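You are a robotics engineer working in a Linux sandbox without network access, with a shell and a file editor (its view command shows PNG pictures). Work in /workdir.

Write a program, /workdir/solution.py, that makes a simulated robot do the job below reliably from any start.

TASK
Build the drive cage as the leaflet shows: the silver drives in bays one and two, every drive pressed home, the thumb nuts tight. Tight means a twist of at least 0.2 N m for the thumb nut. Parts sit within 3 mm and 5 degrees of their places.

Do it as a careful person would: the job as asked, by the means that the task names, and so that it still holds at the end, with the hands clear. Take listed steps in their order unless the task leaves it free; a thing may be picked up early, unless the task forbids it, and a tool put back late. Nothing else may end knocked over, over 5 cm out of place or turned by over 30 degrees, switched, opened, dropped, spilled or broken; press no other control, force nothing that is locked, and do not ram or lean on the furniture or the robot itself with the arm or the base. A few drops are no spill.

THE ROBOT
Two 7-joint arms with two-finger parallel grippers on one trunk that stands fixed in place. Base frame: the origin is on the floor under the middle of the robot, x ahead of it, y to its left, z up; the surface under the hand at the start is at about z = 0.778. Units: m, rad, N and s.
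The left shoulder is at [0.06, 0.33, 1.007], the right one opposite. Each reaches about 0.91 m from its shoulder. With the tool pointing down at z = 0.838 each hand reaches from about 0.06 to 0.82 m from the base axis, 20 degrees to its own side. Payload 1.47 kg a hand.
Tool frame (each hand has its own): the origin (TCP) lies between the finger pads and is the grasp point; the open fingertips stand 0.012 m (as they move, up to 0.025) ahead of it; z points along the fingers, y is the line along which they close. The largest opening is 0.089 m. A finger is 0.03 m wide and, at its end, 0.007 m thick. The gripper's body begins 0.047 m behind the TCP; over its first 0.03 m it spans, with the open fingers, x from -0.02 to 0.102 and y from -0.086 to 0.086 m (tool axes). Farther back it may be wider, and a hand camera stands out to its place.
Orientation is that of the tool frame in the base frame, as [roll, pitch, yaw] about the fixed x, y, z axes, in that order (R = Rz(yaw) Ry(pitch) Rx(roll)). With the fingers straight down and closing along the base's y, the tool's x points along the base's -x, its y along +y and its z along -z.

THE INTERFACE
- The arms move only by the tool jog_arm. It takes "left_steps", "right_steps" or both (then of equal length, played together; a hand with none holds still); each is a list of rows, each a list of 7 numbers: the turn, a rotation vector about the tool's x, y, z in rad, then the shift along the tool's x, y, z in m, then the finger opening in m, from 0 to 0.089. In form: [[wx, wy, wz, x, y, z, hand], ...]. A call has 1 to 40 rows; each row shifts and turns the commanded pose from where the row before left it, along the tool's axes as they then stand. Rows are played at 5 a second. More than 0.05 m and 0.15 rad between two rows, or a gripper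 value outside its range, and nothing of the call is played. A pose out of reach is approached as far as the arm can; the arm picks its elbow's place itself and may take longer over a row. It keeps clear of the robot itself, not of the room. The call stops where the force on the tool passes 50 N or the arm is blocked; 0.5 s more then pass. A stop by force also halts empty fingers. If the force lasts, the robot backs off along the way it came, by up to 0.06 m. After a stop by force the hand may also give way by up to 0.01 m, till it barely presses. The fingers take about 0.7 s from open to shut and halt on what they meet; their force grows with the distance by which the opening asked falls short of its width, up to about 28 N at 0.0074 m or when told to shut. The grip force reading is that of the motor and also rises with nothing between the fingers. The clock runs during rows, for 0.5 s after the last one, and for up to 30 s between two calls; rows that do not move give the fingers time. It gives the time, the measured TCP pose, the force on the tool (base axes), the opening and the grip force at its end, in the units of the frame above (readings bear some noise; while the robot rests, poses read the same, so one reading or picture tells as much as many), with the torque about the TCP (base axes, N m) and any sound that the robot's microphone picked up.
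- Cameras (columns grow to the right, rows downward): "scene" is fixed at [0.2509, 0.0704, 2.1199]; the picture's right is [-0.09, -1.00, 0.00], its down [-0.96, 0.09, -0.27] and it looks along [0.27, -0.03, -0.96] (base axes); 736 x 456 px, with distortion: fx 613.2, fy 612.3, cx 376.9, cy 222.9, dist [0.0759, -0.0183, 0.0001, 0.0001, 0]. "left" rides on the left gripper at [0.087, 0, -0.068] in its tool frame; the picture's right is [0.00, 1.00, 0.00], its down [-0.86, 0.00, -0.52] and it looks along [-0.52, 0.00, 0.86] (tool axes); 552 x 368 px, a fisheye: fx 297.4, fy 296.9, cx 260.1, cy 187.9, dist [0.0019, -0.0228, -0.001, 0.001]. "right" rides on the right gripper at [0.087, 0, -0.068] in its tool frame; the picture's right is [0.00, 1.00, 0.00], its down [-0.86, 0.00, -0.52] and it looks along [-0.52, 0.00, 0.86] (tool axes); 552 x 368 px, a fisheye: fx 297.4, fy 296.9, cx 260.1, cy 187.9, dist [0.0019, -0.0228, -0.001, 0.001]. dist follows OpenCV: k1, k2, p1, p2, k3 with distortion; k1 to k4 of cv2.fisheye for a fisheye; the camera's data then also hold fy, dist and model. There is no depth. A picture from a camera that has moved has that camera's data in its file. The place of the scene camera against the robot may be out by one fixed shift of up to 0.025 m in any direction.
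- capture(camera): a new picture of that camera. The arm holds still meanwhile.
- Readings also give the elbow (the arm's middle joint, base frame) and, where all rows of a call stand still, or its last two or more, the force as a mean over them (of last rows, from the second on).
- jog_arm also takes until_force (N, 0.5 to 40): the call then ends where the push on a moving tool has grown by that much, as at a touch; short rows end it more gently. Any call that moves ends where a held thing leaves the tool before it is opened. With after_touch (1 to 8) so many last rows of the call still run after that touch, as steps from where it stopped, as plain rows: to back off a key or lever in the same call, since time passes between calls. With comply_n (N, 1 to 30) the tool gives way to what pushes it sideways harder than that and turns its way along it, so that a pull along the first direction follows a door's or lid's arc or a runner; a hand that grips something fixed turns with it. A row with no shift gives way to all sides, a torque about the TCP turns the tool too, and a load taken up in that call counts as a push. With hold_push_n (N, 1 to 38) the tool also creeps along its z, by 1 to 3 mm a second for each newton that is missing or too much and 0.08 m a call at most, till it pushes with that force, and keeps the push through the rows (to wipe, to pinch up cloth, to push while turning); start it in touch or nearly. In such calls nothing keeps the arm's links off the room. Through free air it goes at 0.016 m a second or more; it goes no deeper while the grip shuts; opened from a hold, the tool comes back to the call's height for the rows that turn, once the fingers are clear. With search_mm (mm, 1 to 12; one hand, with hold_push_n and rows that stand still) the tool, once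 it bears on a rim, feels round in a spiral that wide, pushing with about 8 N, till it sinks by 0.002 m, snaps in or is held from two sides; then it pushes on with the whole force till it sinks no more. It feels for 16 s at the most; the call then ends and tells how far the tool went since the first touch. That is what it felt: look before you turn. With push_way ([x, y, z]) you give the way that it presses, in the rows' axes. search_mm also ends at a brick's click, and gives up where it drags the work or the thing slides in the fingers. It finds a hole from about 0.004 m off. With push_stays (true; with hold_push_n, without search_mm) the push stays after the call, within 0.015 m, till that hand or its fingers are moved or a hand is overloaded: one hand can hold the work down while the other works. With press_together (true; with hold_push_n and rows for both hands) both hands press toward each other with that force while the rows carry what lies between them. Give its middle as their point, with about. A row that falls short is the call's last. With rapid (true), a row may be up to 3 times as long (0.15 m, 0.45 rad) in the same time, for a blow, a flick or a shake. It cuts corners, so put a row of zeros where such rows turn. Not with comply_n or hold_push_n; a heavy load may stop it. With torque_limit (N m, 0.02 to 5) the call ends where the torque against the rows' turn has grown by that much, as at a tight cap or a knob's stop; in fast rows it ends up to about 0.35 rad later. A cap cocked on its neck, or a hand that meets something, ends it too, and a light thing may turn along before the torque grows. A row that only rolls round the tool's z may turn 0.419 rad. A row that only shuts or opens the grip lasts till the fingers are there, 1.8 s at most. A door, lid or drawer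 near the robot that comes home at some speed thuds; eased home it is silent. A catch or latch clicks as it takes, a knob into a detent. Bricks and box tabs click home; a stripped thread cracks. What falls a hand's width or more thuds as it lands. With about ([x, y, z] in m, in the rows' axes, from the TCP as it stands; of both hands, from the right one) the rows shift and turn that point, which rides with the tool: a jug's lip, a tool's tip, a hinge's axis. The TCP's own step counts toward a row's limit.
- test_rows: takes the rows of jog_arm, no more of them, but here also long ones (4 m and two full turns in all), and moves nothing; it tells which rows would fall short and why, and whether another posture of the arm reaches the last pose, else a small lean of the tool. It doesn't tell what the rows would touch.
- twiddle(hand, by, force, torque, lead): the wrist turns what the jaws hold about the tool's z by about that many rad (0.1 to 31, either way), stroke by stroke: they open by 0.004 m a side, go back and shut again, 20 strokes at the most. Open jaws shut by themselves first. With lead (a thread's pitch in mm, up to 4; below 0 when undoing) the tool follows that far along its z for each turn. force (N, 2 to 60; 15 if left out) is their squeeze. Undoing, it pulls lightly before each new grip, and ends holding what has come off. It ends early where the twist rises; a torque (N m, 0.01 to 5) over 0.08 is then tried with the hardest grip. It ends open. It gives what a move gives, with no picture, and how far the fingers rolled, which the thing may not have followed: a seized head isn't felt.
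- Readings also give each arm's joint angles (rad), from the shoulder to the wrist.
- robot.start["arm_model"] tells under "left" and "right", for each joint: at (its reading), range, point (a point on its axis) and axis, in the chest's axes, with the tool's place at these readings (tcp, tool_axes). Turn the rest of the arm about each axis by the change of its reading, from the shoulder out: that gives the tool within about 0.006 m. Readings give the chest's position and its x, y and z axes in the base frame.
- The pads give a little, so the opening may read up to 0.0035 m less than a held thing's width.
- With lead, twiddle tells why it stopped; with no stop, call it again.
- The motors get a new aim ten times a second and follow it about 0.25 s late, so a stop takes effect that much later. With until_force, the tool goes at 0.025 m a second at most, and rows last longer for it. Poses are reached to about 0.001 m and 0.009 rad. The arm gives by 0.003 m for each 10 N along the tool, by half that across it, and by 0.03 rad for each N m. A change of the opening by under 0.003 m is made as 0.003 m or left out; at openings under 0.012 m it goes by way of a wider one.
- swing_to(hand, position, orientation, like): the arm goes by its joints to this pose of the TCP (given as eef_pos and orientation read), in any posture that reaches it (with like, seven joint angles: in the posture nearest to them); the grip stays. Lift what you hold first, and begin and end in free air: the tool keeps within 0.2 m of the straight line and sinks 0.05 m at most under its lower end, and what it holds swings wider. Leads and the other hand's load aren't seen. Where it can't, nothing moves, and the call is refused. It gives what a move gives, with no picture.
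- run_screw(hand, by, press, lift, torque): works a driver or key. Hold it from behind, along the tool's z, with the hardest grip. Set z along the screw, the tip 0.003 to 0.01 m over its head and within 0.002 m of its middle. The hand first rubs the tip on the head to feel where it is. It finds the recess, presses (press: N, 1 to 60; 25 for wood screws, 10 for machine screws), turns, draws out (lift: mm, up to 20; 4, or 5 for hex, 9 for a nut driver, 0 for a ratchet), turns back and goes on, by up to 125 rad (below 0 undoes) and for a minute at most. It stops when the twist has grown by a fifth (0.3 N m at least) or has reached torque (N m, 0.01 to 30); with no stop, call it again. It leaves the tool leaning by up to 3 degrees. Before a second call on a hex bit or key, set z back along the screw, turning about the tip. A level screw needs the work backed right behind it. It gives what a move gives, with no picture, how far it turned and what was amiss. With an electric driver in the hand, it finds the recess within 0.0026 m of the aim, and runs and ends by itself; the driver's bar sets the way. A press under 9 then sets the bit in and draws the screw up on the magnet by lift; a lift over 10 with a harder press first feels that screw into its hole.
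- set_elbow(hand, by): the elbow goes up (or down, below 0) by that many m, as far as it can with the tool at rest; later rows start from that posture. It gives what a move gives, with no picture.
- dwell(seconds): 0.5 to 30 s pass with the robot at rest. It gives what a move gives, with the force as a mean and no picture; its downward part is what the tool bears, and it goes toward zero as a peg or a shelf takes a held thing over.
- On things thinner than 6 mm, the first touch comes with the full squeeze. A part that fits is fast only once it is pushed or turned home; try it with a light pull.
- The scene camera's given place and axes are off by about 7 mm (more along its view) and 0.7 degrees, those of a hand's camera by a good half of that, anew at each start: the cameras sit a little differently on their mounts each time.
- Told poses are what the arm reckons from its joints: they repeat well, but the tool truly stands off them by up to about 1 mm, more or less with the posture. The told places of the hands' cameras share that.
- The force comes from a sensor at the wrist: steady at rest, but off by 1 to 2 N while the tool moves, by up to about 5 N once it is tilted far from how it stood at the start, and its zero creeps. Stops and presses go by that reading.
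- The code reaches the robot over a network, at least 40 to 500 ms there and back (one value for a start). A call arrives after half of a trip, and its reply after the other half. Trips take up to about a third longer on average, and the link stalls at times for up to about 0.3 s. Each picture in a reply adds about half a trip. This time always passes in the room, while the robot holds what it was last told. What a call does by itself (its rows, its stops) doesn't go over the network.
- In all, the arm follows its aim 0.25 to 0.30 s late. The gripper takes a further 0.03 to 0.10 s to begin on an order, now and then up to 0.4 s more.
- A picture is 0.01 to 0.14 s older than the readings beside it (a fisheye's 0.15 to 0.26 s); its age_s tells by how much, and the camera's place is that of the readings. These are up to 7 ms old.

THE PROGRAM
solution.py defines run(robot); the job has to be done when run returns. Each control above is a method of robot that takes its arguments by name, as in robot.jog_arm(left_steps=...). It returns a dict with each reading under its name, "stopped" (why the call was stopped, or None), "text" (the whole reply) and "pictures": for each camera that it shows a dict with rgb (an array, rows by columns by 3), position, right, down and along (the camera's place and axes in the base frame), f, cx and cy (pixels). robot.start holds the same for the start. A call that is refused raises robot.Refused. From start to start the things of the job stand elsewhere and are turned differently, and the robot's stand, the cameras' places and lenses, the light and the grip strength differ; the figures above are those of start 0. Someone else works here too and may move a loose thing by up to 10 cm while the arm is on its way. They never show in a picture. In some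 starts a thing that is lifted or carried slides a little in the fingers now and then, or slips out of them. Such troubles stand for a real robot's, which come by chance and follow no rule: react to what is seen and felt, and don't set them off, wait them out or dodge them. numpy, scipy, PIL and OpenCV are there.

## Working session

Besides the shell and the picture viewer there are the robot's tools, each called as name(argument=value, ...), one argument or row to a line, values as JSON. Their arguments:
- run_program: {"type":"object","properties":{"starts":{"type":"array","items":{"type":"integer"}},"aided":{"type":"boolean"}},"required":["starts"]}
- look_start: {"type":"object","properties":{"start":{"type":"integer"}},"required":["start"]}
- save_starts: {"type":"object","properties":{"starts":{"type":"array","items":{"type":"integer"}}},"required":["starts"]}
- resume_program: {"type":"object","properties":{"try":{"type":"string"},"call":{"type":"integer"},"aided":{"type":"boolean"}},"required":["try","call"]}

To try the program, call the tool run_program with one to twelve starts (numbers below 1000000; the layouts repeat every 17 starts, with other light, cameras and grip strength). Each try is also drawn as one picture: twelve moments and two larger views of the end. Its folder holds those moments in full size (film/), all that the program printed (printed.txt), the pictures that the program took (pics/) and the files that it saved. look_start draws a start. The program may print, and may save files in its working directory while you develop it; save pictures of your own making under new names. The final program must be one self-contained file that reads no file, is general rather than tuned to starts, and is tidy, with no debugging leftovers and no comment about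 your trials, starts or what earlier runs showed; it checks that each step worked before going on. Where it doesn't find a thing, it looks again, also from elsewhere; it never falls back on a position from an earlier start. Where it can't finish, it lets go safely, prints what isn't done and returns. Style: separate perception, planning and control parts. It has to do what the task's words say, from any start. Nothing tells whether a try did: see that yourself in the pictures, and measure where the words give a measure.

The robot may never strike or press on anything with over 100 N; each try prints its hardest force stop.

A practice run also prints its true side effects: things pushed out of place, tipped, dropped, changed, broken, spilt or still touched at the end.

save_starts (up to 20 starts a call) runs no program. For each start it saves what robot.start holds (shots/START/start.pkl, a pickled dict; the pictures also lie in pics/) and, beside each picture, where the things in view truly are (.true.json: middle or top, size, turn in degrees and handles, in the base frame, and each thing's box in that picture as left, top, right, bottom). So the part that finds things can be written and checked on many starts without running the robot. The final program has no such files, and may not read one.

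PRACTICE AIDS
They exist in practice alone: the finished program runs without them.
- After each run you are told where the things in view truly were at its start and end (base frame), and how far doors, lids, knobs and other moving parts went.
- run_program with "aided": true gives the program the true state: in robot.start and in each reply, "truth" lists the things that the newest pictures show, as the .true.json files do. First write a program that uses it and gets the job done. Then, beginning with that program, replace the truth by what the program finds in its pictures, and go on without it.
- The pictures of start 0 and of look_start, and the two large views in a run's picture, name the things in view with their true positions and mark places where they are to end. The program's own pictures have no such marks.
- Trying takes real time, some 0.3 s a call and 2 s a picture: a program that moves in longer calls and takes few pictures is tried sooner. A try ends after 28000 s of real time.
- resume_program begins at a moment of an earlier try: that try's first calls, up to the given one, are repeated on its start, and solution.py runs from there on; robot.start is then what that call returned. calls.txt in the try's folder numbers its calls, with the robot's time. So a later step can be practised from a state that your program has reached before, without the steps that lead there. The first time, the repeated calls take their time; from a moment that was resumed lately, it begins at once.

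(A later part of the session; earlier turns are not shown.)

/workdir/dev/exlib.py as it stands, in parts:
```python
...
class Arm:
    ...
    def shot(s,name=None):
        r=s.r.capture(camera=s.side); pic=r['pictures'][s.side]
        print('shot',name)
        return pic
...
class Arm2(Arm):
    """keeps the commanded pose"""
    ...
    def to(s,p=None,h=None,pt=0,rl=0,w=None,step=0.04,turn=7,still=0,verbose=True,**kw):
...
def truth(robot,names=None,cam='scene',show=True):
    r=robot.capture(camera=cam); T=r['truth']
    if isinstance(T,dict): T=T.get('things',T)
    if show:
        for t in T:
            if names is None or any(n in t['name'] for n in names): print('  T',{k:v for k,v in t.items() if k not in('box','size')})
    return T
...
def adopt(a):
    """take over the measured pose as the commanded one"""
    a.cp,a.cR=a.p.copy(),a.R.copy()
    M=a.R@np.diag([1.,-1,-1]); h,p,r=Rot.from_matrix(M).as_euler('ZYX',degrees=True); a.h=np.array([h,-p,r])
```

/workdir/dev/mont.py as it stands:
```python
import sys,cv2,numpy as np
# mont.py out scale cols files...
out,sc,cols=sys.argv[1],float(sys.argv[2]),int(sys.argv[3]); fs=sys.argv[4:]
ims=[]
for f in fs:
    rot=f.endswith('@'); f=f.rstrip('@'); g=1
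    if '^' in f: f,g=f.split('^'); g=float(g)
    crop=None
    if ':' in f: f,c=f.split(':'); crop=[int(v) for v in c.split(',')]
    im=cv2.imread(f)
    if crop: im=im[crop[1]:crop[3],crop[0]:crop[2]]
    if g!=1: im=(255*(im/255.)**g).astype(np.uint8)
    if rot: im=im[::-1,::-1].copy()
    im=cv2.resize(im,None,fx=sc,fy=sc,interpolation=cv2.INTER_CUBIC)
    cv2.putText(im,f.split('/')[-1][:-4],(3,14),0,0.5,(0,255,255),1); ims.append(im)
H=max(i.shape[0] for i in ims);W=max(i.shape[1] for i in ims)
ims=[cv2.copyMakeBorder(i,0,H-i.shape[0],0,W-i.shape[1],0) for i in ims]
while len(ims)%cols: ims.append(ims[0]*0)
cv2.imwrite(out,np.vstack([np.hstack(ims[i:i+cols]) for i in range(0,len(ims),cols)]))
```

run_program(
  starts=[2],
  aided=true,
)

```text
start 2: the program ran to its end; ended at 37 s after 28 calls; force stops 0; side effects: dc board is still touched; picture: runs/008_start2/film.png
truly, at the start (base frame, m): cage floor middle [0.547, 0.038, 0.843], turned -90.0 degrees; backplane middle [0.662, 0.052, 0.793], turned -87.0 degrees; grooved wall middle [0.604, -0.145, 0.837], turned -90.0 degrees; grooved wall middle [0.656, -0.145, 0.837], turned 90.0 degrees; divider middle [0.49, 0.385, 0.822], turned -90.0 degrees; divider middle [0.49, 0.349, 0.822], turned -90.0 degrees; divider middle [0.49, 0.313, 0.822], turned -90.0 degrees; divider middle [0.49, 0.277, 0.822], turned -90.0 degrees; divider middle [0.49, 0.241, 0.822], turned -90.0 degrees; divider middle [0.49, 0.205, 0.822], turned -90.0 degrees; cage cover middle [0.481, -0.18, 0.792], turned -97.0 degrees; flash drive middle [0.615, 0.249, 0.832], turned -90.0 degrees; flash drive middle [0.615, 0.387, 0.832], turned -90.0 degrees; disk drive middle [0.615, 0.203, 0.832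], turned -90.0 degrees; disk drive middle [0.615, 0.295, 0.832], turned -90.0 degrees; disk drive middle [0.615, 0.341, 0.832], turned -90.0 degrees
truly, at the end (base frame, m): cage floor middle [0.547, 0.038, 0.843], turned -90.0 degrees; backplane middle [0.547, 0.037, 0.793], turned -90.0 degrees; grooved wall middle [0.604, -0.145, 0.837], turned -90.0 degrees; grooved wall middle [0.656, -0.145, 0.837], turned 90.0 degrees; divider middle [0.49, 0.385, 0.822], turned -90.0 degrees; divider middle [0.49, 0.349, 0.822], turned -90.0 degrees; divider middle [0.49, 0.313, 0.822], turned -90.0 degrees; divider middle [0.49, 0.277, 0.822], turned -90.0 degrees; divider middle [0.49, 0.241, 0.822], turned -90.0 degrees; divider middle [0.49, 0.205, 0.822], turned -90.0 degrees; cage cover middle [0.481, -0.18, 0.792], turned -97.0 degrees; flash drive middle [0.615, 0.249, 0.832], turned -90.0 degrees; flash drive middle [0.615, 0.387, 0.832], turned -90.0 degrees; disk drive middle [0.615, 0.203, 0.832], turned -90.0 degrees; disk drive middle [0.615, 0.295, 0.832], turned -90.0 degrees; disk drive middle [0.615, 0.341, 0.832], turned -90.0 degrees
0.843], 'yaw': -90.0, 'tilt': 0, 'foot_top_z': [0.778, 0.908]}
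  T {'name': 'backplane', 'centre': [0.546, 0.038, 0.81], 'yaw': -90.0, 'tilt': 0, 'foot_top_z': [0.805, 0.816]}
left to [0.539 0.038 0.8  ] [0. 0. 0.] err [-0.3 -0.3 17.8] [-0.4 -0.   1. ] w 0.0032 g 24.2 F [ 0.  -0.3  0.6] T [ 0.01 -0.05 -0.02] stopped in row 9 (left hand): the force on the tool changed by as much as was asked; the commanded pose now lies on the row's line, as far along as the tool got 30.1 1.9 q3 0.12
left joints allow a turn about the tool's z of: [4.189, -3.142] | stopped in row 9 (left hand): the force on the tool changed by as much as was asked; the commanded pose now lies on the row's line, as far along as the tool got
  T {'name': 'cage floor', 'centre': [0.547, 0.038, 0.843], 'yaw': -90.0, 'tilt': 0, 'foot_top_z': [0.778, 0.908]}
  T {'name': 'backplane', 'centre': [0.547, 0.037, 0.793], 'yaw': -90.0, 'tilt': 0, 'foot_top_z': [0.788, 0.798]}
left to [0.5387 0.0377 0.8163] [0. 0. 0.] err [-0.2  0.3  1.5] [0.4 0.  0. ] w 0.0032 g 24.5 F [ 1.7 -1.2  2.2] T [-0.01 -0.03 -0.07] None 31.4 1.1 q3 0.122
left joints allow a turn about the tool's z of: [4.189, -3.142]
left to [0.5387 0.0377 0.8148] [0. 0. 0.] err [-0.2  0.3  3. ] [0.4 0.  0. ] w 0.0036 g 24.8 F [-1.1  0.6  6.6] T [ 0.03 -0.01 -0.07] None 32.5 1.4 q3 0.122
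left joints allow a turn about the tool's z of: [4.189, -3.142]
left to [0.5387 0.0377 0.8133] [0. 0. 0.] err [-0.2  0.2  4.5] [-0.6  0.   0. ] w 0.0032 g 23.9 F [-1.9  1.1  8.4] T [ 0.04  0.03 -0.06] None 33.7 1.4 q3 0.12
left joints allow a turn about the tool's z of: [4.189, -3.142]
left to [0.5387 0.0377 0.8118] [0. 0. 0.] err [0.  0.1 5.9] [-0.6 -0.   2. ] w 0.0032 g 24.3 F [-3.1  2.  11.5] T [ 0.06  0.09 -0.03] None 34.9 1.3 q3 0.12
left joints allow a turn about the tool's z of: [4.189, -3.142]
left to [0.5387 0.0377 0.8103] [0. 0. 0.] err [0.  0.1 7.4] [-1.6 -0.   2. ] w 0.0032 g 24.6 F [-2.6  1.3 12.6] T [ 0.06  0.12 -0.03] None 36.1 1.5 q3 0.122
left joints allow a turn about the tool's z of: [4.189, -3.142]
left to [0.5387 0.0377 0.8088] [0. 0. 0.] err [0.1 0.1 8.9] [-1.6 -0.   2. ] w 0.0032 g 24.3 F [-4.1  2.4 16.2] T [ 0.09  0.17 -0.03] None 37.4 1.6 q3 0.122
left joints allow a turn about the tool's z of: [4.189, -3.142]
  T {'name': 'cage floor', 'centre': [0.547, 0.038, 0.843], 'yaw': -90.0, 'tilt': 0, 'foot_top_z': [0.778, 0.908]}
  T {'name': 'backplane', 'centre': [0.547, 0.037, 0.793], 'yaw': -90.0, 'tilt': 0, 'foot_top_z': [0.788, 0.798]}
```

```bash
cd /workdir; head -c 4500 runs/008_start2/printed.txt | cut -c1-330; cat runs/008_start2/calls.txt | cut -c1-100; ls runs/008_start2/pics;  python3 dev/mont.py pics/m.png 1 3 runs/008_start2/pics/0[0-9][0-9]_left.png
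```

```text
swing left [0.45, 0.25, 1.1] want [ 0.2022 -0.2659  0.      1.9356 -0.      1.4719  0.2021] 0.0 got [0.208, -0.262, -0.005, 1.932, 0.0, 1.477, 0.208] [0.4503 0.2496 1.0998] [0.036, 0.335, 1.3041] None 5.7 1.75
swing right [0.4, -0.3, 1.1] want [ 0.0876 -0.4554  0.      2.0955  0.0001  1.5016  0.0877] 0.0 got [0.077, -0.459, 0.009, 2.098, 0.003, 1.501, 0.087] [ 0.3996 -0.2999  1.1004] [-0.023, -0.3362, 1.2931] None 9.4 2.78
left to [0.662 0.052 0.95 ] [3. 0. 0.] err [0.1 0.1 0. ] [-0.3 -2.  -0.4] w 0.0137 g 0.0 F [ 0.  -0.3  0.1] T [ 0.04  0.   -0.01] None 12.6 1.3 q3 0.093
left to [0.654 0.052 0.84 ] [3. 0. 0.] err [ 0.5 -0.3 -0.3] [-0.3 -2.  -0.4] w 0.0137 g 0.1 F [-0.2 -0.1  0.2] T [ 0.   -0.02  0.  ] None 15.2 1.5 q3 0.087
shot None
left to [0.654 0.052 0.8  ] [3. 0. 0.] err [ 0.5 -0.3 15.2] [-0.3 -2.  -0.4] w 0.0137 g 0.0 F [0.2 0.  0.7] T [0.01 0.03 0.  ] stopped in row 11 (left hand): the force on the tool changed by as much as was asked; the commanded pose now lies on the row's line, as far along as the tool got 18.0 1.4 q3 0.086
left joints allow a turn about the tool's z of: [3.84, -2.793] | stopped in row 11 (left hand): the force on the tool changed by as much as was asked; the commanded pose now lies on the row's line, as far along as the tool got
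left to [0.6545 0.0517 0.8172] [3. 0. 0.] err [0.  0.  0.2] [-0.3 -2.  -0.4] w 0.0137 g 0.0 F [ 0.1 -0.3  0.2] T [0.04 0.02 0.  ] None 19.4 1.1 q3 0.086
shot None
left to [0.6545 0.0517 0.8172] [3. 0. 0.] err [-0.3  0.4  0.7] [-0.3 -2.  -0.4] w 0.0032 g 23.6 F [0.2 0.5 2. ] T [0.01 0.01 0.01] None 21.1 1.2 q3 0.086
left to [0.6545 0.0517 0.8472] [3. 0. 0.] err [-0.4 -0.2  0.6] [-0.5  2.   0.6] w 0.0032 g 24.5 F [-0.1  0.  -0.2] T [-0.01 -0.01  0.01] None 22.5 1.2 q3 0.087
shot None
  T {'name': 'cage floor', 'centre': [0.547, 0.038, 0.843], 'yaw': -90.0, 'tilt': 0, 'foot_top_z': [0.778, 0.908]}
  T {'name': 'backplane', 'centre': [0.662, 0.052, 0.822], 'yaw': -87.0, 'tilt': 0, 'foot_top_z': [0.817, 0.828]}
left to [0.66  0.052 0.96 ] [3. 0. 0.] err [-0.7  0.2  0.3] [-0.5  2.   0.6] w 0.0032 g 24.3 F [ 0.1 -0.1  0.3] T [0.   0.01 0.  ] None 24.0 1.2 q3 0.089
left to [0.539 0.038 0.96 ] [0. 0. 0.] err [-1.   0.  -0.1] [-0.4  1.   1. ] w 0.0032 g 24.4 F [ 0.2 -0.2  0.1] T [0.03 0.03 0.  ] None 25.6 1.5 q3 0.134
left to [0.539 0.038 0.835] [0. 0. 0.] err [-1.1  0.   0.2] [-0.4  1.   1. ] w 0.0032 g 23.9 F [ 0.  -0.2 -0.1] T [0.03 0.   0.  ] None 27.6 1.6 q3 0.124
shot None
  T {'name': 'cage floor', 'centre': [0.547, 0.038, 0.843], 'yaw': -90.0, 'tilt': 0, 'foot_top_z': [0.778, 0.908]}
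  T {'name': 'backplane', 'centre': [0.546, 0.038, 0.81], 'yaw': -90.0, 'tilt': 0, 'foot_top_z': [0.805, 0.816]}
left to [0.539 0.038 0.8  ] [0. 0. 0.] err [-0.3 -0.3 17.8] [-0.4 -0.   1. ] w 0.0032 g 24.2 F [ 0.  -0.3  0.6] T [ 0.01 -0.05 -0.02] stopped in row 9 (left hand): the force on the tool changed by as much as was asked; the commanded pose now lies on the row's line, as far along as the tool got 30.1 1.9 q3 0.12
left joints allow a turn about the tool's z of: [4.189, -3.142] | stopped in row 9 (left hand): the force on the tool changed by as much as was asked; the commanded pose now lies on the row's line, as far along as the tool got
  T {'name': 'cage floor', 'centre': [0.547, 0.038, 0.843], 'yaw': -90.0, 'tilt': 0, 'foot_top_z': [0.778, 0.908]}
  T {'name': 'backplane', 'centre': [0.547, 0.037, 0.793], 'yaw': -90.0, 'tilt': 0, 'foot_top_z': [0.788, 0.798]}
left to [0.5387 0.0377 0.8163] [0. 0. 0.] err [-0.2  0.3  1.5] [0.4 0.  0. ] w 0.0032 g 24.5 F [ 1.7 -1.2  2.2] T [-0.01 -0.03 -0.07] None 31.4 1.1 q3 0.122
left joints allow a turn about the tool's z of: [4.189, -3.142]
left to [0.5387 0.0377 0.8148] [0. 0. 0.] err [-0.2  0.3  3. ] [0.4 0.  0. ] w 0.0036 g 24.8 F [-1.1  0.6  6.6] T [ 0.03 -0.01 -0.07] None 32.5 1.4 q3 0.122
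left joints allow a turn about the tool's z of: [4.189, -3.142]
left to [0.5387 0.0377 0.8133] [0. 0. 0.] err [-0.2  0.2  4.5] [-0.6  0.   0. ] w 0.0032 g 23.9 F [-1.9  1.1  8.4] T [ 0.04  0.03 -0.06] None 33.7 1.4 q3 0.12
left joints allow a turn about the tool's z of: [4.189, -3.142]
left to [0.5387 0.0377 0.8118] [0. 0. 0.] err [0.  0.1 5.9] [-0.6 -0.   2. ] w 0.0032 g 24.3 F [-3.1  2.  11.5] T [ 0.06  0.09 -0.03] None 34.9 1.3 q3 0.12
left joints allow a turn about the tool's z of: [4.189, -3.142]
left to [0.5387 0.0377 0.8103] [0. 0. 0.] err [0.  0.1 7.4] [-1.6 -0.   2. ] w 0.0032 g 24.6 F [-2.6  1.3 12.6] T [ 0.06  0.12 -0.03] None 36.1 1.5 q3 
1 0.8 s jog_arm
2 1.8 s jog_arm
3 5.7 s swing_to
4 9.4 s swing_to
5 12.6 s jog_arm
6 15.2 s jog_arm
7 15.3 s capture
8 18.0 s jog_arm
9 19.4 s jog_arm
10 19.5 s capture
11 21.1 s jog_arm
12 22.5 s jog_arm
13 22.6 s capture
14 22.6 s capture
15 24.0 s jog_arm
16 25.6 s jog_arm
17 27.6 s jog_arm
18 27.6 s capture
19 27.7 s capture
20 30.1 s jog_arm
21 30.1 s capture
22 31.4 s jog_arm
23 32.5 s jog_arm
24 33.7 s jog_arm
25 34.9 s jog_arm
26 36.1 s jog_arm
27 37.4 s jog_arm
28 37.4 s capture
000_left.json
000_left.png
000_right.json
000_right.png
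000_scene.json
000_scene.png
009_left.json
009_left.png
013_left.json
013_left.png
016_left.json
016_left.png
017_left.json
017_left.png
022_left.json
022_left.png
023_left.json
023_left.png
026_left.json
026_left.png
034_left.json
034_left.png
```

View /workdir/pics/m.png

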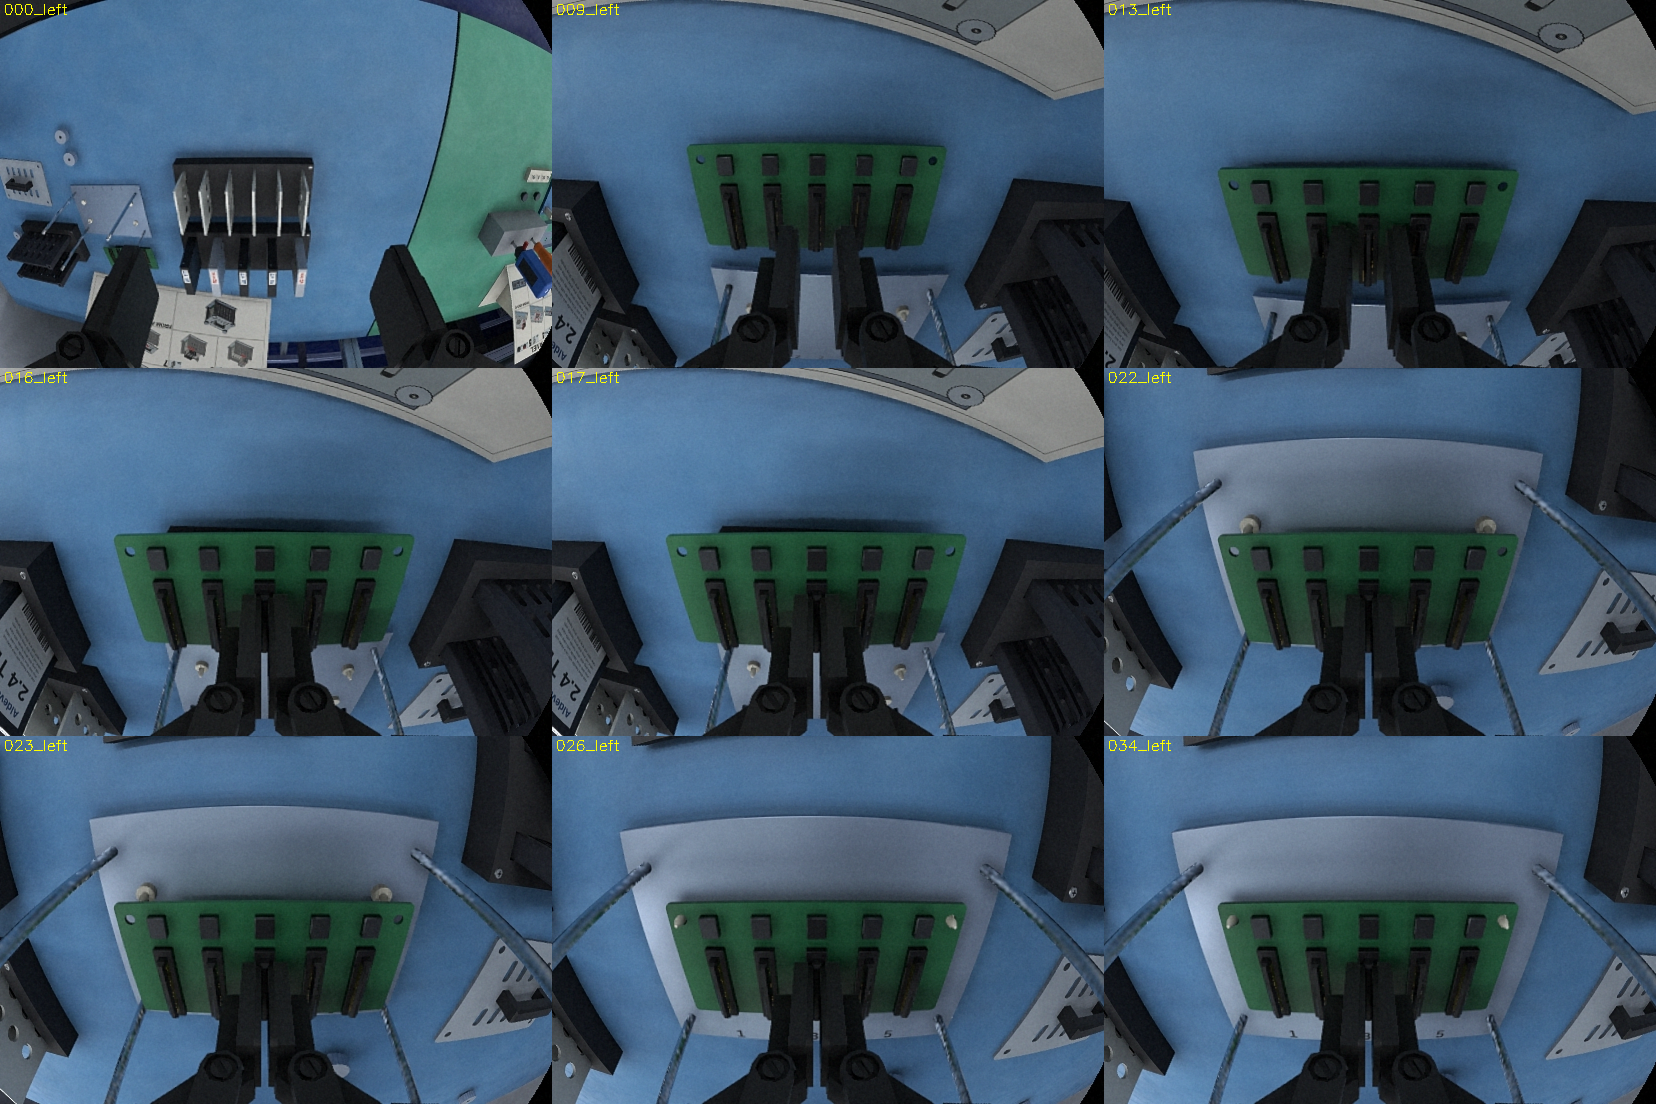

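```bash
cd /workdir; cat >> dev/exlib.py <<'EOF'
def both(robot):
    L=Arm2(robot,'left'); A=Arm2(robot,'right'); adopt(L); adopt(A); return L,A
def said(r):
    import re
    txt=r['text']
    return ' | '.join(l for l in txt.split('\n') if not re.match(r'^(t:|left_|right_|chest|left joints|right joints)',l))[:700]
def Tr(robot,names,cam):
    T=truth(robot,show=False,cam=cam)
    print('  T',[(t['name'][:9],t['centre'],t['yaw'],t['tilt']) for t in T if any(n in t['name'] for n in names)]); return T
EOF
cat dev/exlib.py > solution.py; cat >> solution.py <<'EOF'
def run(robot):
    L,A=both(robot); L.w=0
    print(list(robot.start.keys()))
    r=L.to(L.p+[0,0,0.004],0,step=0.002,still=2); print(said(r))
    Tr(robot,['backplane','floor'],'left')
    L.to(None,0,w=0.014,still=2)
    L.to(L.cp+[0,0,0.2],0); L.to([0.42,0.33,1.1],0)
    A.to([0.6055,-0.145,0.98],90,w=0.025,still=3); A.shot()
    A.to([0.6055,-0.145,0.872],90,still=3); A.shot()
    A.to(None,90,w=0.0,still=2)
    A.to(A.cp+[0,0,0.14],90,still=3); Tr(robot,['wall','floor'],'right')
    A.to([0.5065,0.038,1.012],90,still=3); Tr(robot,['wall','floor'],'right')
    r=A.to(A.cp-[0,0,0.04],90,step=0.004,until_force=4); print(said(r)); Tr(robot,['wall','floor'],'right')
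EOF
```

```text
(no output)
```

resume_program(
  try="008_start2",
  call=28,
  aided=true,
)

```text
start 2: the program ran to its end; ended at 60 s after 16 calls; force stops 0; side effects: dc wall1 is still touched; picture: runs/009_start2/film.png
truly, at the start (base frame, m): cage floor middle [0.547, 0.038, 0.843], turned -90.0 degrees; backplane middle [0.662, 0.052, 0.793], turned -87.0 degrees; grooved wall middle [0.604, -0.145, 0.837], turned -90.0 degrees; grooved wall middle [0.656, -0.145, 0.837], turned 90.0 degrees; divider middle [0.49, 0.385, 0.822], turned -90.0 degrees; divider middle [0.49, 0.349, 0.822], turned -90.0 degrees; divider middle [0.49, 0.313, 0.822], turned -90.0 degrees; divider middle [0.49, 0.277, 0.822], turned -90.0 degrees; divider middle [0.49, 0.241, 0.822], turned -90.0 degrees; divider middle [0.49, 0.205, 0.822], turned -90.0 degrees; cage cover middle [0.481, -0.18, 0.792], turned -97.0 degrees; flash drive middle [0.615, 0.249, 0.832], turned -90.0 degrees; flash drive middle [0.615, 0.387, 0.832], turned -90.0 degrees; disk drive middle [0.615, 0.203, 0.832], turned -90.0 degrees; disk drive middle [0.615, 0.295, 0.832], turned -90.0 degrees; disk drive middle [0.615, 0.341, 0.832], turned -90.0 degrees
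truly, at the end (base frame, m): cage floor middle [0.547, 0.038, 0.843], turned -90.0 degrees; backplane middle [0.547, 0.038, 0.793], turned -90.0 degrees; grooved wall middle [0.505, 0.038, 0.936], turned -90.0 degrees; grooved wall middle [0.656, -0.145, 0.837], turned 90.0 degrees; divider middle [0.49, 0.313, 0.822], turned -90.0 degrees; divider middle [0.49, 0.277, 0.822], turned -90.0 degrees; divider middle [0.49, 0.241, 0.822], turned -90.0 degrees; divider middle [0.49, 0.205, 0.822], turned -90.0 degrees; cage cover middle [0.481, -0.18, 0.792], turned -97.0 degrees; flash drive middle [0.615, 0.249, 0.832], turned -90.0 degrees; flash drive middle [0.615, 0.387, 0.832], turned -90.0 degrees; disk drive middle [0.615, 0.203, 0.832], turned -90.0 degrees; disk drive middle [0.615, 0.295, 0.832], turned -90.0 degrees; disk drive middle [0.615, 0.341, 0.832], turned -90.0 degrees; thumb nut middle [0.388, -0.019, 0.785], turned -176.0 degrees; thumb nut middle [0.283, -0.234, 0.785], turned -28.0 degrees
left_wrist_torque', 'left_width', 'left_finger_force', 'left_joint angles', 'left_elbow', 'right_eef_pos', 'right_orientation', 'right_wrist_force', 'right_wrist_torque', 'right_width', 'right_finger_force', 'right_joint angles', 'right_elbow', 'chest position', 'chest axes', 'taken', 'truth', 'pictures', 'arm_model']
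left to [0.5387 0.0378 0.8218] [0. 0. 0.] err [ 0.  0. -4.] [-1.6 -0.   2. ] w 0.0032 g 24.2 F [-0.9  0.3  9.3] T [ 0.03  0.08 -0.03] None 38.8 2.1 q3 0.122

  T [('cage floo', [0.547, 0.038, 0.843], -90.0, 0), ('backplane', [0.547, 0.037, 0.793], -90.0, 0)]
left to [0.5387 0.0378 0.8218] [0. 0. 0.] err [-0.2  0.2 -3.9] [-0.4  0.   0. ] w 0.014 g 0.1 F [-0.1  0.   0.2] T [ 0.01 -0.02  0.  ] None 41.2 1.9 q3 0.12
left to [0.5387 0.0378 1.0218] [0. 0. 0.] err [ 0.1  0.3 -9.6] [-0.4  0.   0. ] w 0.014 g 0.2 F [ 0.1 -0.3 -0.3] T [ 0.04  0.   -0.01] None 42.8 1.3 q3 0.14
left to [0.42 0.33 1.1 ] [0. 0. 0.] err [ 0.1  0.2 -8.5] [-0.6  2.  -4. ] w 0.014 g 0.1 F [-0.2 -0.2 -0.1] T [ 0.04 -0.04 -0.01] None 45.2 1.2 q3 -0.131
right to [ 0.6055 -0.145   0.98  ] [90.  0.  0.] err [ 1.  -0.2 -0.8] [ 0.   0.6 -1.8] w 0.0248 g 0.0 F [0.  0.2 0.1] T [-0.02  0.    0.01] None 49.0 1.9 q3 0.098
shot None
right to [ 0.6055 -0.145   0.872 ] [90.  0.  0.] err [ 0.6 -0.5 -0.4] [-0.  -1.6 -1.8] w 0.0248 g 0.1 F [ 0.1 -0.1  0.3] T [0.   0.01 0.  ] None 50.9 1.0 q3 0.098
shot None
right to [ 0.6055 -0.145   0.872 ] [90.  0.  0.] err [ 0.6 -0.5 -0.5] [-0.  -1.6 -1.8] w 0.0072 g 26.8 F [0.7 0.1 0.4] T [-0.01 -0.01  0.04] None 52.4 1.4 q3 0.098
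right to [ 0.6055 -0.145   1.012 ] [90.  0.  0.] err [ 0.7 -0.6 -0.3] [ 0.   0.6 -1.8] w 0.0072 g 27.1 F [ 0.1  0.3 -0.7] T [-0.06  0.02  0.01] None 54.4 1.8 q3 0.115
  T [('cage floo', [0.547, 0.038, 0.843], -90.0, 0), ('grooved w', [0.603, -0.145, 0.977], -90.0, 0), ('grooved w', [0.656, -0.145, 0.837], 90.0, 0)]
right to [0.5065 0.038  1.012 ] [90.  0.  0.] err [ 0.7 -1.2 -0.8] [ 0.   0.6 -1.8] w 0.0072 g 26.4 F [ 0.   0.3 -0.6] T [-0.06  0.    0.  ] None 56.9 2.4 q3 0.241
  T [('cage floo', [0.547, 0.038, 0.843], -90.0, 0), ('grooved w', [0.504, 0.037, 0.977], -90.0, 0), ('grooved w', [0.656, -0.145, 0.837], 90.0, 0)]
right to [0.5065 0.038  0.972 ] [90.  0.  0.] err [ 1.  -0.7 -1.3] [ 0.   0.6 -1.8] w 0.0072 g 27.1 F [ 0.1  0.6 -0.4] T [-0.1   0.02 -0.01] None 59.6 2.6 q3 0.239

  T [('cage floo', [0.547, 0.038, 0.843], -90.0, 0), ('grooved w', [0.505, 0.038, 0.936], -90.0, 0), ('grooved w', [0.656, -0.145, 0.837], 90.0, 0)]
```

```bash
cd /workdir; cat dev/exlib.py > solution.py; cat >> solution.py <<'EOF'
def run(robot):
    L,A=both(robot); A.w=0
    r=A.to(A.cp-[0,0,0.11],90,step=0.01,until_force=5); print(said(r)); Tr(robot,['wall','floor'],'right')
    A.to(None,90,w=0.025,still=2)
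    A.to(A.cp+[0,0,0.13],90,still=3); Tr(robot,['wall','floor'],'right')
    A.to([0.653,-0.145,1.0],90)
    A.to([0.653,-0.145,0.872],90,still=3)
    A.to(None,90,w=0.0,still=2)
    A.to(A.cp+[0,0,0.14],90,still=3); Tr(robot,['wall','floor'],'right')
    A.to([0.586,0.038,1.012],90,still=3); Tr(robot,['wall','floor'],'right')
    r=A.to(A.cp-[0,0,0.15],90,step=0.01,until_force=5); print(said(r)); Tr(robot,['wall','floor'],'right')
    A.to(None,90,w=0.025,still=2)
    A.to(A.cp+[0,0,0.13],90,still=3); Tr(robot,['wall','floor'],'right')
    A.to([0.547,0.038,0.99],0,still=3); A.shot()
    A.to([0.507,0.038,0.96],0,still=3); A.shot()
    A.to([0.547,0.008,0.96],90,still=3); A.shot()
    A.to([0.42,-0.3,1.1],0)
    L.to([0.49,0.205,0.95],0,w=0.018,still=3); L.shot()
    L.to([0.49,0.205,0.862],0,still=3); L.shot()
    L.to(None,0,w=0.0,still=2)
    L.to(L.cp+[0,0,0.14],0,still=3); Tr(robot,['divider'],'left')
    L.to([0.547,0.088,1.002],0,still=3); Tr(robot,['divider','floor'],'left')
    L.to([0.547,0.088,0.975],0,still=3); Tr(robot,['divider','floor'],'left')
    r=L.to(L.cp-[0,0,0.11],0,step=0.01,until_force=5); print(said(r)); Tr(robot,['divider','floor'],'left')
EOF
```

```text
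(no output)
```

resume_program(
  try="009_start2",
  call=44,
  aided=true,
)

```text
start 2: the program ran to its end; ended at 111 s after 37 calls; force stops 0; side effects: dc divider6 is still touched; picture: runs/010_start2/film.png
truly, at the start (base frame, m): cage floor middle [0.547, 0.038, 0.843], turned -90.0 degrees; backplane middle [0.662, 0.052, 0.793], turned -87.0 degrees; grooved wall middle [0.604, -0.145, 0.837], turned -90.0 degrees; grooved wall middle [0.656, -0.145, 0.837], turned 90.0 degrees; divider middle [0.49, 0.385, 0.822], turned -90.0 degrees; divider middle [0.49, 0.349, 0.822], turned -90.0 degrees; divider middle [0.49, 0.313, 0.822], turned -90.0 degrees; divider middle [0.49, 0.277, 0.822], turned -90.0 degrees; divider middle [0.49, 0.241, 0.822], turned -90.0 degrees; divider middle [0.49, 0.205, 0.822], turned -90.0 degrees; cage cover middle [0.481, -0.18, 0.792], turned -97.0 degrees; flash drive middle [0.615, 0.249, 0.832], turned -90.0 degrees; flash drive middle [0.615, 0.387, 0.832], turned -90.0 degrees; disk drive middle [0.615, 0.203, 0.832], turned -90.0 degrees; disk drive middle [0.615, 0.295, 0.832], turned -90.0 degrees; disk drive middle [0.615, 0.341, 0.832], turned -90.0 degrees
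truly, at the end (base frame, m): cage floor middle [0.547, 0.038, 0.843], turned -90.0 degrees; backplane middle [0.547, 0.038, 0.793], turned -90.0 degrees; grooved wall middle [0.505, 0.038, 0.839], turned -90.0 degrees; grooved wall middle [0.589, 0.037, 0.839], turned 90.0 degrees; divider middle [0.49, 0.385, 0.822], turned -90.0 degrees; divider middle [0.49, 0.349, 0.822], turned -90.0 degrees; divider middle [0.49, 0.313, 0.822], turned -90.0 degrees; divider middle [0.49, 0.277, 0.822], turned -90.0 degrees; divider middle [0.49, 0.241, 0.822], turned -90.0 degrees; divider middle [0.547, 0.087, 0.838], turned -90.0 degrees; cage cover middle [0.481, -0.18, 0.792], turned -97.0 degrees; flash drive middle [0.615, 0.249, 0.832], turned -90.0 degrees; flash drive middle [0.615, 0.387, 0.832], turned -90.0 degrees; disk drive middle [0.615, 0.203, 0.832], turned -90.0 degrees; disk drive middle [0.615, 0.295, 0.832], turned -90.0 degrees; disk drive middle [0.615, 0.341, 0.832], turned -90.0 degrees
ft to [0.49  0.205 0.862] [0. 0. 0.] err [0.2 0.1 0.2] [ 0.4  2.  -1. ] w 0.018 g 0.1 F [ 0.1 -0.2  0. ] T [0.03 0.01 0.  ] None 99.3 1.0 q3 0.026
shot None
left to [0.49  0.205 0.862] [0. 0. 0.] err [0.2 0.  0.3] [ 0.4  2.  -1. ] w 0.0029 g 24.0 F [ 0.2 -0.1  0.1] T [0.04 0.   0.01] None 100.8 1.1 q3 0.026
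left to [0.49  0.205 1.002] [0. 0. 0.] err [-0.2 -0.2 -0.1] [ 0.4  2.  -1. ] w 0.0029 g 24.2 F [-0.1 -0.1  0. ] T [ 0.01 -0.01  0.  ] None 102.8 1.6 q3 0.031
  T [('divider', [0.49, 0.385, 0.822], -90.0, 0), ('divider', [0.49, 0.349, 0.822], -90.0, 0), ('divider', [0.49, 0.313, 0.822], -90.0, 0), ('divider', [0.49, 0.277, 0.822], -90.0, 0), ('divider', [0.49, 0.241, 0.822], -90.0, 0), ('divider', [0.49, 0.205, 0.956], -90.0, 0)]
left to [0.547 0.088 1.002] [0. 0. 0.] err [-0.3  0.1 -0.3] [ 0.4  2.  -1. ] w 0.0029 g 23.9 F [-0.1  0.  -0.1] T [-0.01  0.    0.  ] None 104.9 1.5 q3 0.124
  T [('cage floo', [0.547, 0.038, 0.843], -90.0, 0), ('divider', [0.49, 0.385, 0.822], -90.0, 0), ('divider', [0.49, 0.349, 0.822], -90.0, 0), ('divider', [0.49, 0.313, 0.822], -90.0, 0), ('divider', [0.49, 0.277, 0.822], -90.0, 0), ('divider', [0.49, 0.241, 0.822], -90.0, 0), ('divider', [0.546, 0.088, 0.956], -90.0, 0)]
left to [0.547 0.088 0.975] [0. 0. 0.] err [-0.4 -0.1  0.4] [ 0.4  2.  -1. ] w 0.0029 g 23.5 F [ 0.  -0.4  0.2] T [0.05 0.   0.  ] None 106.4 1.2 q3 0.124
  T [('cage floo', [0.547, 0.038, 0.843], -90.0, 0), ('divider', [0.49, 0.385, 0.822], -90.0, 0), ('divider', [0.49, 0.349, 0.822], -90.0, 0), ('divider', [0.49, 0.313, 0.822], -90.0, 0), ('divider', [0.49, 0.277, 0.822], -90.0, 0), ('divider', [0.49, 0.241, 0.822], -90.0, 0), ('divider', [0.546, 0.088, 0.929], -90.0, 0)]
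left to [0.547 0.088 0.865] [0. 0. 0.] err [ 0.1 -0.2 19.5] [ 0.4  2.  -1. ] w 0.0029 g 24.1 F [ 0.2 -0.2  0.4] T [0.03 0.02 0.  ] stopped in row 10 (left hand): the force on the tool changed by as much as was asked; the commanded pose now lies on the row's line, as far along as the tool got 111.2 4.3 q3 0.12
stopped in row 10 (left hand): the force on the tool changed by as much as was asked; the commanded pose now lies on the row's line, as far along as the tool got
  T [('cage floo', [0.547, 0.038, 0.843], -90.0, 0), ('divider', [0.49, 0.385, 0.822], -90.0, 0), ('divider', [0.49, 0.349, 0.822], -90.0, 0), ('divider', [0.49, 0.313, 0.822], -90.0, 0), ('divider', [0.49, 0.277, 0.822], -90.0, 0), ('divider', [0.49, 0.241, 0.822], -90.0, 0), ('divider', [0.547, 0.087, 0.838], -90.0, 0)]
```

```bash
cd /workdir; d=$(ls -d runs/* | tail -1); echo $d; cut -c1-260 $d/printed.txt | head -32; tail -2 $d/calls.txt; ls $d/pics | grep png | tr '\n' ' '
```

```text
runs/010_start2
right to [0.5077 0.0372 0.861 ] [90.  0.  0.] err [ 0.5  0.7 12.4] [ 0.   0.6 -1.8] w 0.0072 g 27.4 F [-0.2  0.1 -0.2] T [-0.03  0.    0.  ] stopped in row 11 (right hand): the force on the tool changed by as much as was asked; the commanded pose now lies on t
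stopped in row 11 (right hand): the force on the tool changed by as much as was asked; the commanded pose now lies on the row's line, as far along as the tool got
  T [('cage floo', [0.547, 0.038, 0.843], -90.0, 0), ('grooved w', [0.505, 0.039, 0.839], -90.0, 0), ('grooved w', [0.656, -0.145, 0.837], 90.0, 0)]
right to [0.5082 0.0379 0.8734] [90.  0.  0.] err [-0.6 -0.7  0.2] [-0.  -1.6 -1.8] w 0.0248 g 0.0 F [0.2 0.4 0. ] T [-0.07  0.04  0.  ] None 65.9 0.9 q3 0.232
right to [0.5082 0.0379 1.0034] [90.  0.  0.] err [-1.3 -0.2  0. ] [-0.  -1.6 -1.8] w 0.0248 g 0.1 F [0.3 0.4 0.1] T [-0.07  0.05  0.  ] None 67.9 1.2 q3 0.257
  T [('cage floo', [0.547, 0.038, 0.843], -90.0, 0), ('grooved w', [0.505, 0.038, 0.839], -90.0, 0), ('grooved w', [0.656, -0.145, 0.837], 90.0, 0)]
right to [ 0.653 -0.145  1.   ] [90.  0.  0.] err [-1.2  0.6 -0.1] [ 2.  -0.6  5.2] w 0.0248 g 0.1 F [0.5 0.5 0.3] T [-0.1   0.07 -0.01] None 69.8 1.1 q3 0.152
right to [ 0.653 -0.145  0.872] [90.  0.  0.] err [-0.3 -0.3  0.2] [ 0.  -0.4  1.2] w 0.0248 g 0.1 F [-0.2  0.1 -0.1] T [-0.02 -0.01  0.  ] None 71.8 1.5 q3 0.147
right to [ 0.653 -0.145  0.872] [90.  0.  0.] err [-0.3 -0.3  0.3] [ 0.  -0.4  1.2] w 0.0072 g 27.4 F [0.3 0.2 0.2] T [ 0.01  0.03 -0.01] None 73.2 1.0 q3 0.147
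right to [ 0.653 -0.145  1.012] [90.  0.  0.] err [-0.5  0.4  0.1] [ 0.  -0.4  1.2] w 0.0072 g 27.1 F [-0.2  0.3 -1.1] T [-0.06 -0.03 -0.01] None 75.2 1.9 q3 0.162
  T [('cage floo', [0.547, 0.038, 0.843], -90.0, 0), ('grooved w', [0.505, 0.038, 0.839], -90.0, 0), ('grooved w', [0.655, -0.144, 0.977], 90.0, 1)]
right to [0.586 0.038 1.012] [90.  0.  0.] err [-0.9 -0.2 -0.7] [ 0.  -0.4  1.2] w 0.0072 g 26.8 F [-0.2  0.1 -0.9] T [-0.02 -0.02  0.  ] None 77.5 2.2 q3 0.225
  T [('cage floo', [0.547, 0.038, 0.843], -90.0, 0), ('grooved w', [0.505, 0.038, 0.839], -90.0, 0), ('grooved w', [0.588, 0.038, 0.976], 90.0, 0)]
right to [0.586 0.038 0.862] [90.  0.  0.] err [ -0.3  -0.2 125.1] [ 1.  -0.4  1.2] w 0.0072 g 27.2 F [-0.4 -0.4  0.3] T [ 0.   -0.03  0.01] stopped in row 4 (right hand): the force on the tool changed by as much as was asked; the commanded pose now lies on th
stopped in row 4 (right hand): the force on the tool changed by as much as was asked; the commanded pose now lies on the row's line, as far along as the tool got
  T [('cage floo', [0.547, 0.038, 0.843], -90.0, 0), ('grooved w', [0.505, 0.038, 0.839], -90.0, 0), ('grooved w', [0.589, 0.038, 0.952], 90.0, 0)]
right to [0.5857 0.0378 0.9871] [90.  0.  0.] err [-1.1 -0.4  0. ] [ 1.  -1.6  1.2] w 0.0248 g 0.0 F [-0.2  0.3  0. ] T [-0.07 -0.03  0.  ] None 80.9 1.0 q3 0.227
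right to [0.5857 0.0378 1.1171] [90.  0.  0.] err [ -1.1  -0.1 -34.6] [ 5.  -6.6  2.2] w 0.0248 g 0.1 F [ 0.1 -0.2  0.5] T [ 0.01  0.   -0.01] None 82.2 1.0 q3 0.202
  T [('cage floo', [0.547, 0.038, 0.843], -90.0, 0), ('grooved w', [0.505, 0.039, 0.839], -90.0, 0), ('grooved w', [0.589, 0.037, 0.839], 90.0, 0)]
right to [0.547 0.038 0.99 ] [0. 0. 0.] err [ -1.5  -0.2 -37.2] [-1.6 -0.   2. ] w 0.0248 g 0.0 F [-0.1  0.1 -0.2] T [-0.02 -0.01  0.  ] None 86.2 1.6 q3 -0.031
shot None
right to [0.507 0.038 0.96 ] [0. 0. 0.] err [ -2.3  -0.5 -37.3] [-1.6 -0.   2. ] w 0.0248 g 0.1 F [0.1 0.1 0.1] T [-0.03  0.03  0.  ] None 87.8 0.8 q3 -0.019
shot None
right to [0.547 0.008 0.96 ] [90.  0.  0.] err [ -2.1  -0.4 -37.4] [-2.  -4.6  2.2] w 0.0248 g 0.0 F [0.2 0.2 0. ] T [-0.03  0.03  0.  ] None 91.8 2.3 q3 0.202
shot None
right to [ 0.42 -0.3   1.1 ] [0. 0. 0.] err [ -1.7  -0.8 -36.2] [ 1.6 -7.   2. ] w 0.0248 g 0.0 F [0.2 0.3 0.5] T [-0.04  0.04  0.  ] None 95.0 2.2 q3 -0.084
left to [0.49  0.205 0.95 ] [0. 0. 0.] err [ 0.1  0.3 -0.1] [ 0.4  2.  -1. ] w 0.018 g 0.1 F [0.  0.  0.1] T [-0.01  0.02  0.  ] None 97.4 1.2 q3 0.023
shot None
left to [0.49  0.205 0.862] [0. 0. 0.] err [0.2 0.1 0.2] [ 0.4  2.  -1. ] w 0.018 g 0.1 F [ 0.1 -0.2  0. ] T [0.03 0.01 0.  ] None 99.3 1.0 q3 0.026
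shot None
left to [0.49  0.205 0.862] [0. 0. 0.] err [0.2 0.  0.3] [ 0.4  2.  -1. ] w 0.0029 g 24.0 F [ 0.2 -0.1  0.1] T [0.04 0.   0.01] None 100.8 1.1 q3 0.026
left to [0.49  0.205 1.002] [0. 0. 0.] err [-0.2 -0.2 -0.1] [ 0.4  2.  -1. ] w 0.0029 g 24.2 F [-0.1 -0.1  0. ] T [ 0.01 -0.01  0.  ] None 102.8 1.6 q3 0.031
80 111.2 s jog_arm
81 111.2 s capture
057_right.png 060_right.png 063_right.png 070_right.png 072_right.png 074_right.png 078_right.png 081_right.png 083_right.png 086_right.png 090_left.png 092_left.png 096_left.png 098_left.png 100_left.png 103_left.png 
```

View /workdir/runs/010_start2/film.png

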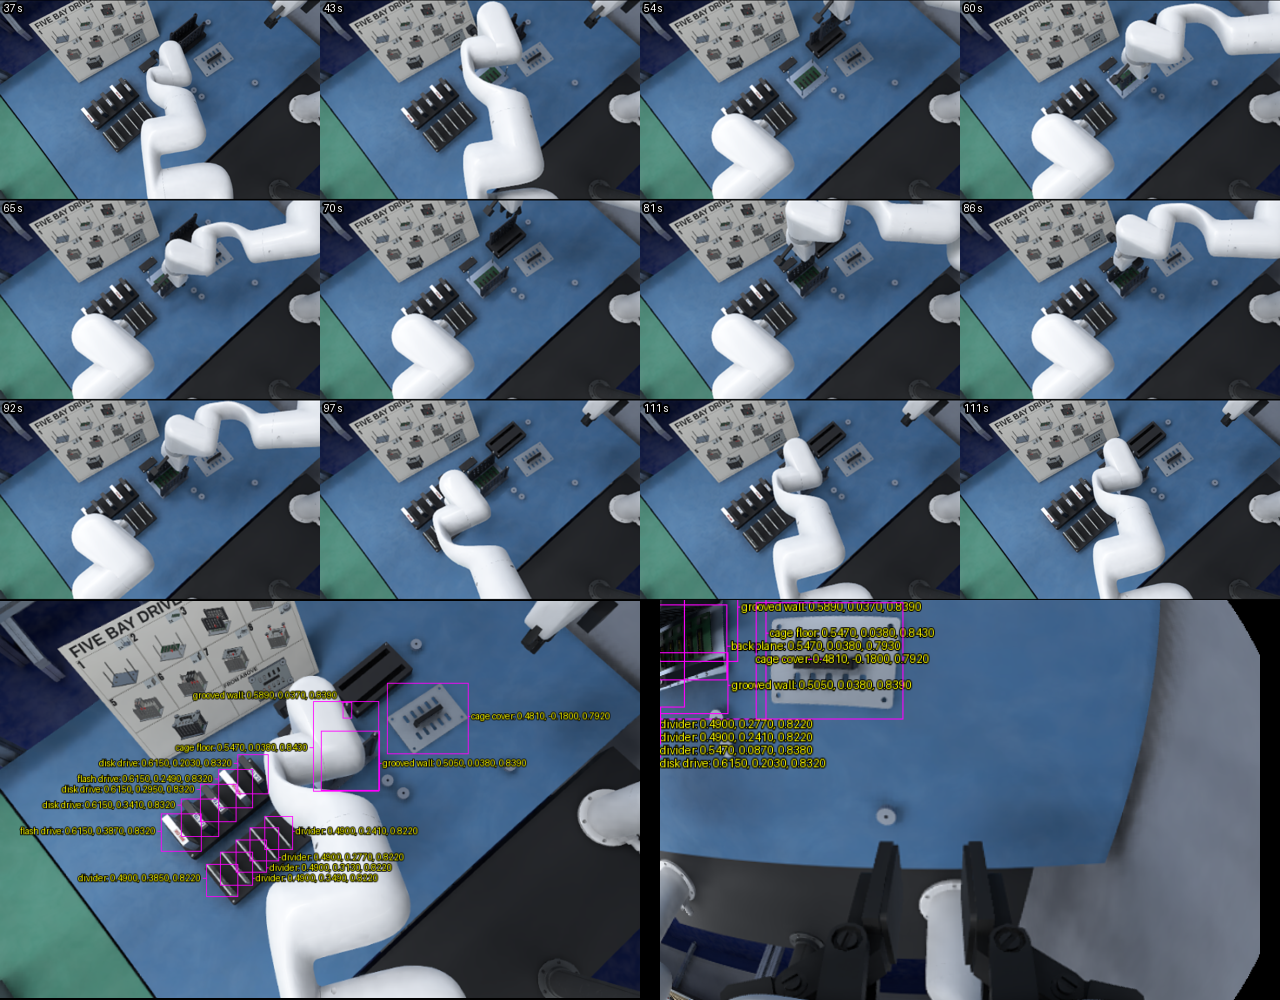

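```bash
cd /workdir; python3 dev/mont.py pics/m.png 1 3 runs/010_start2/pics/0{72,74,81,83,86}_right.png^0.6 runs/010_start2/pics/{096,098,100,103}_left.png^0.6
```

```text
(no output)
```

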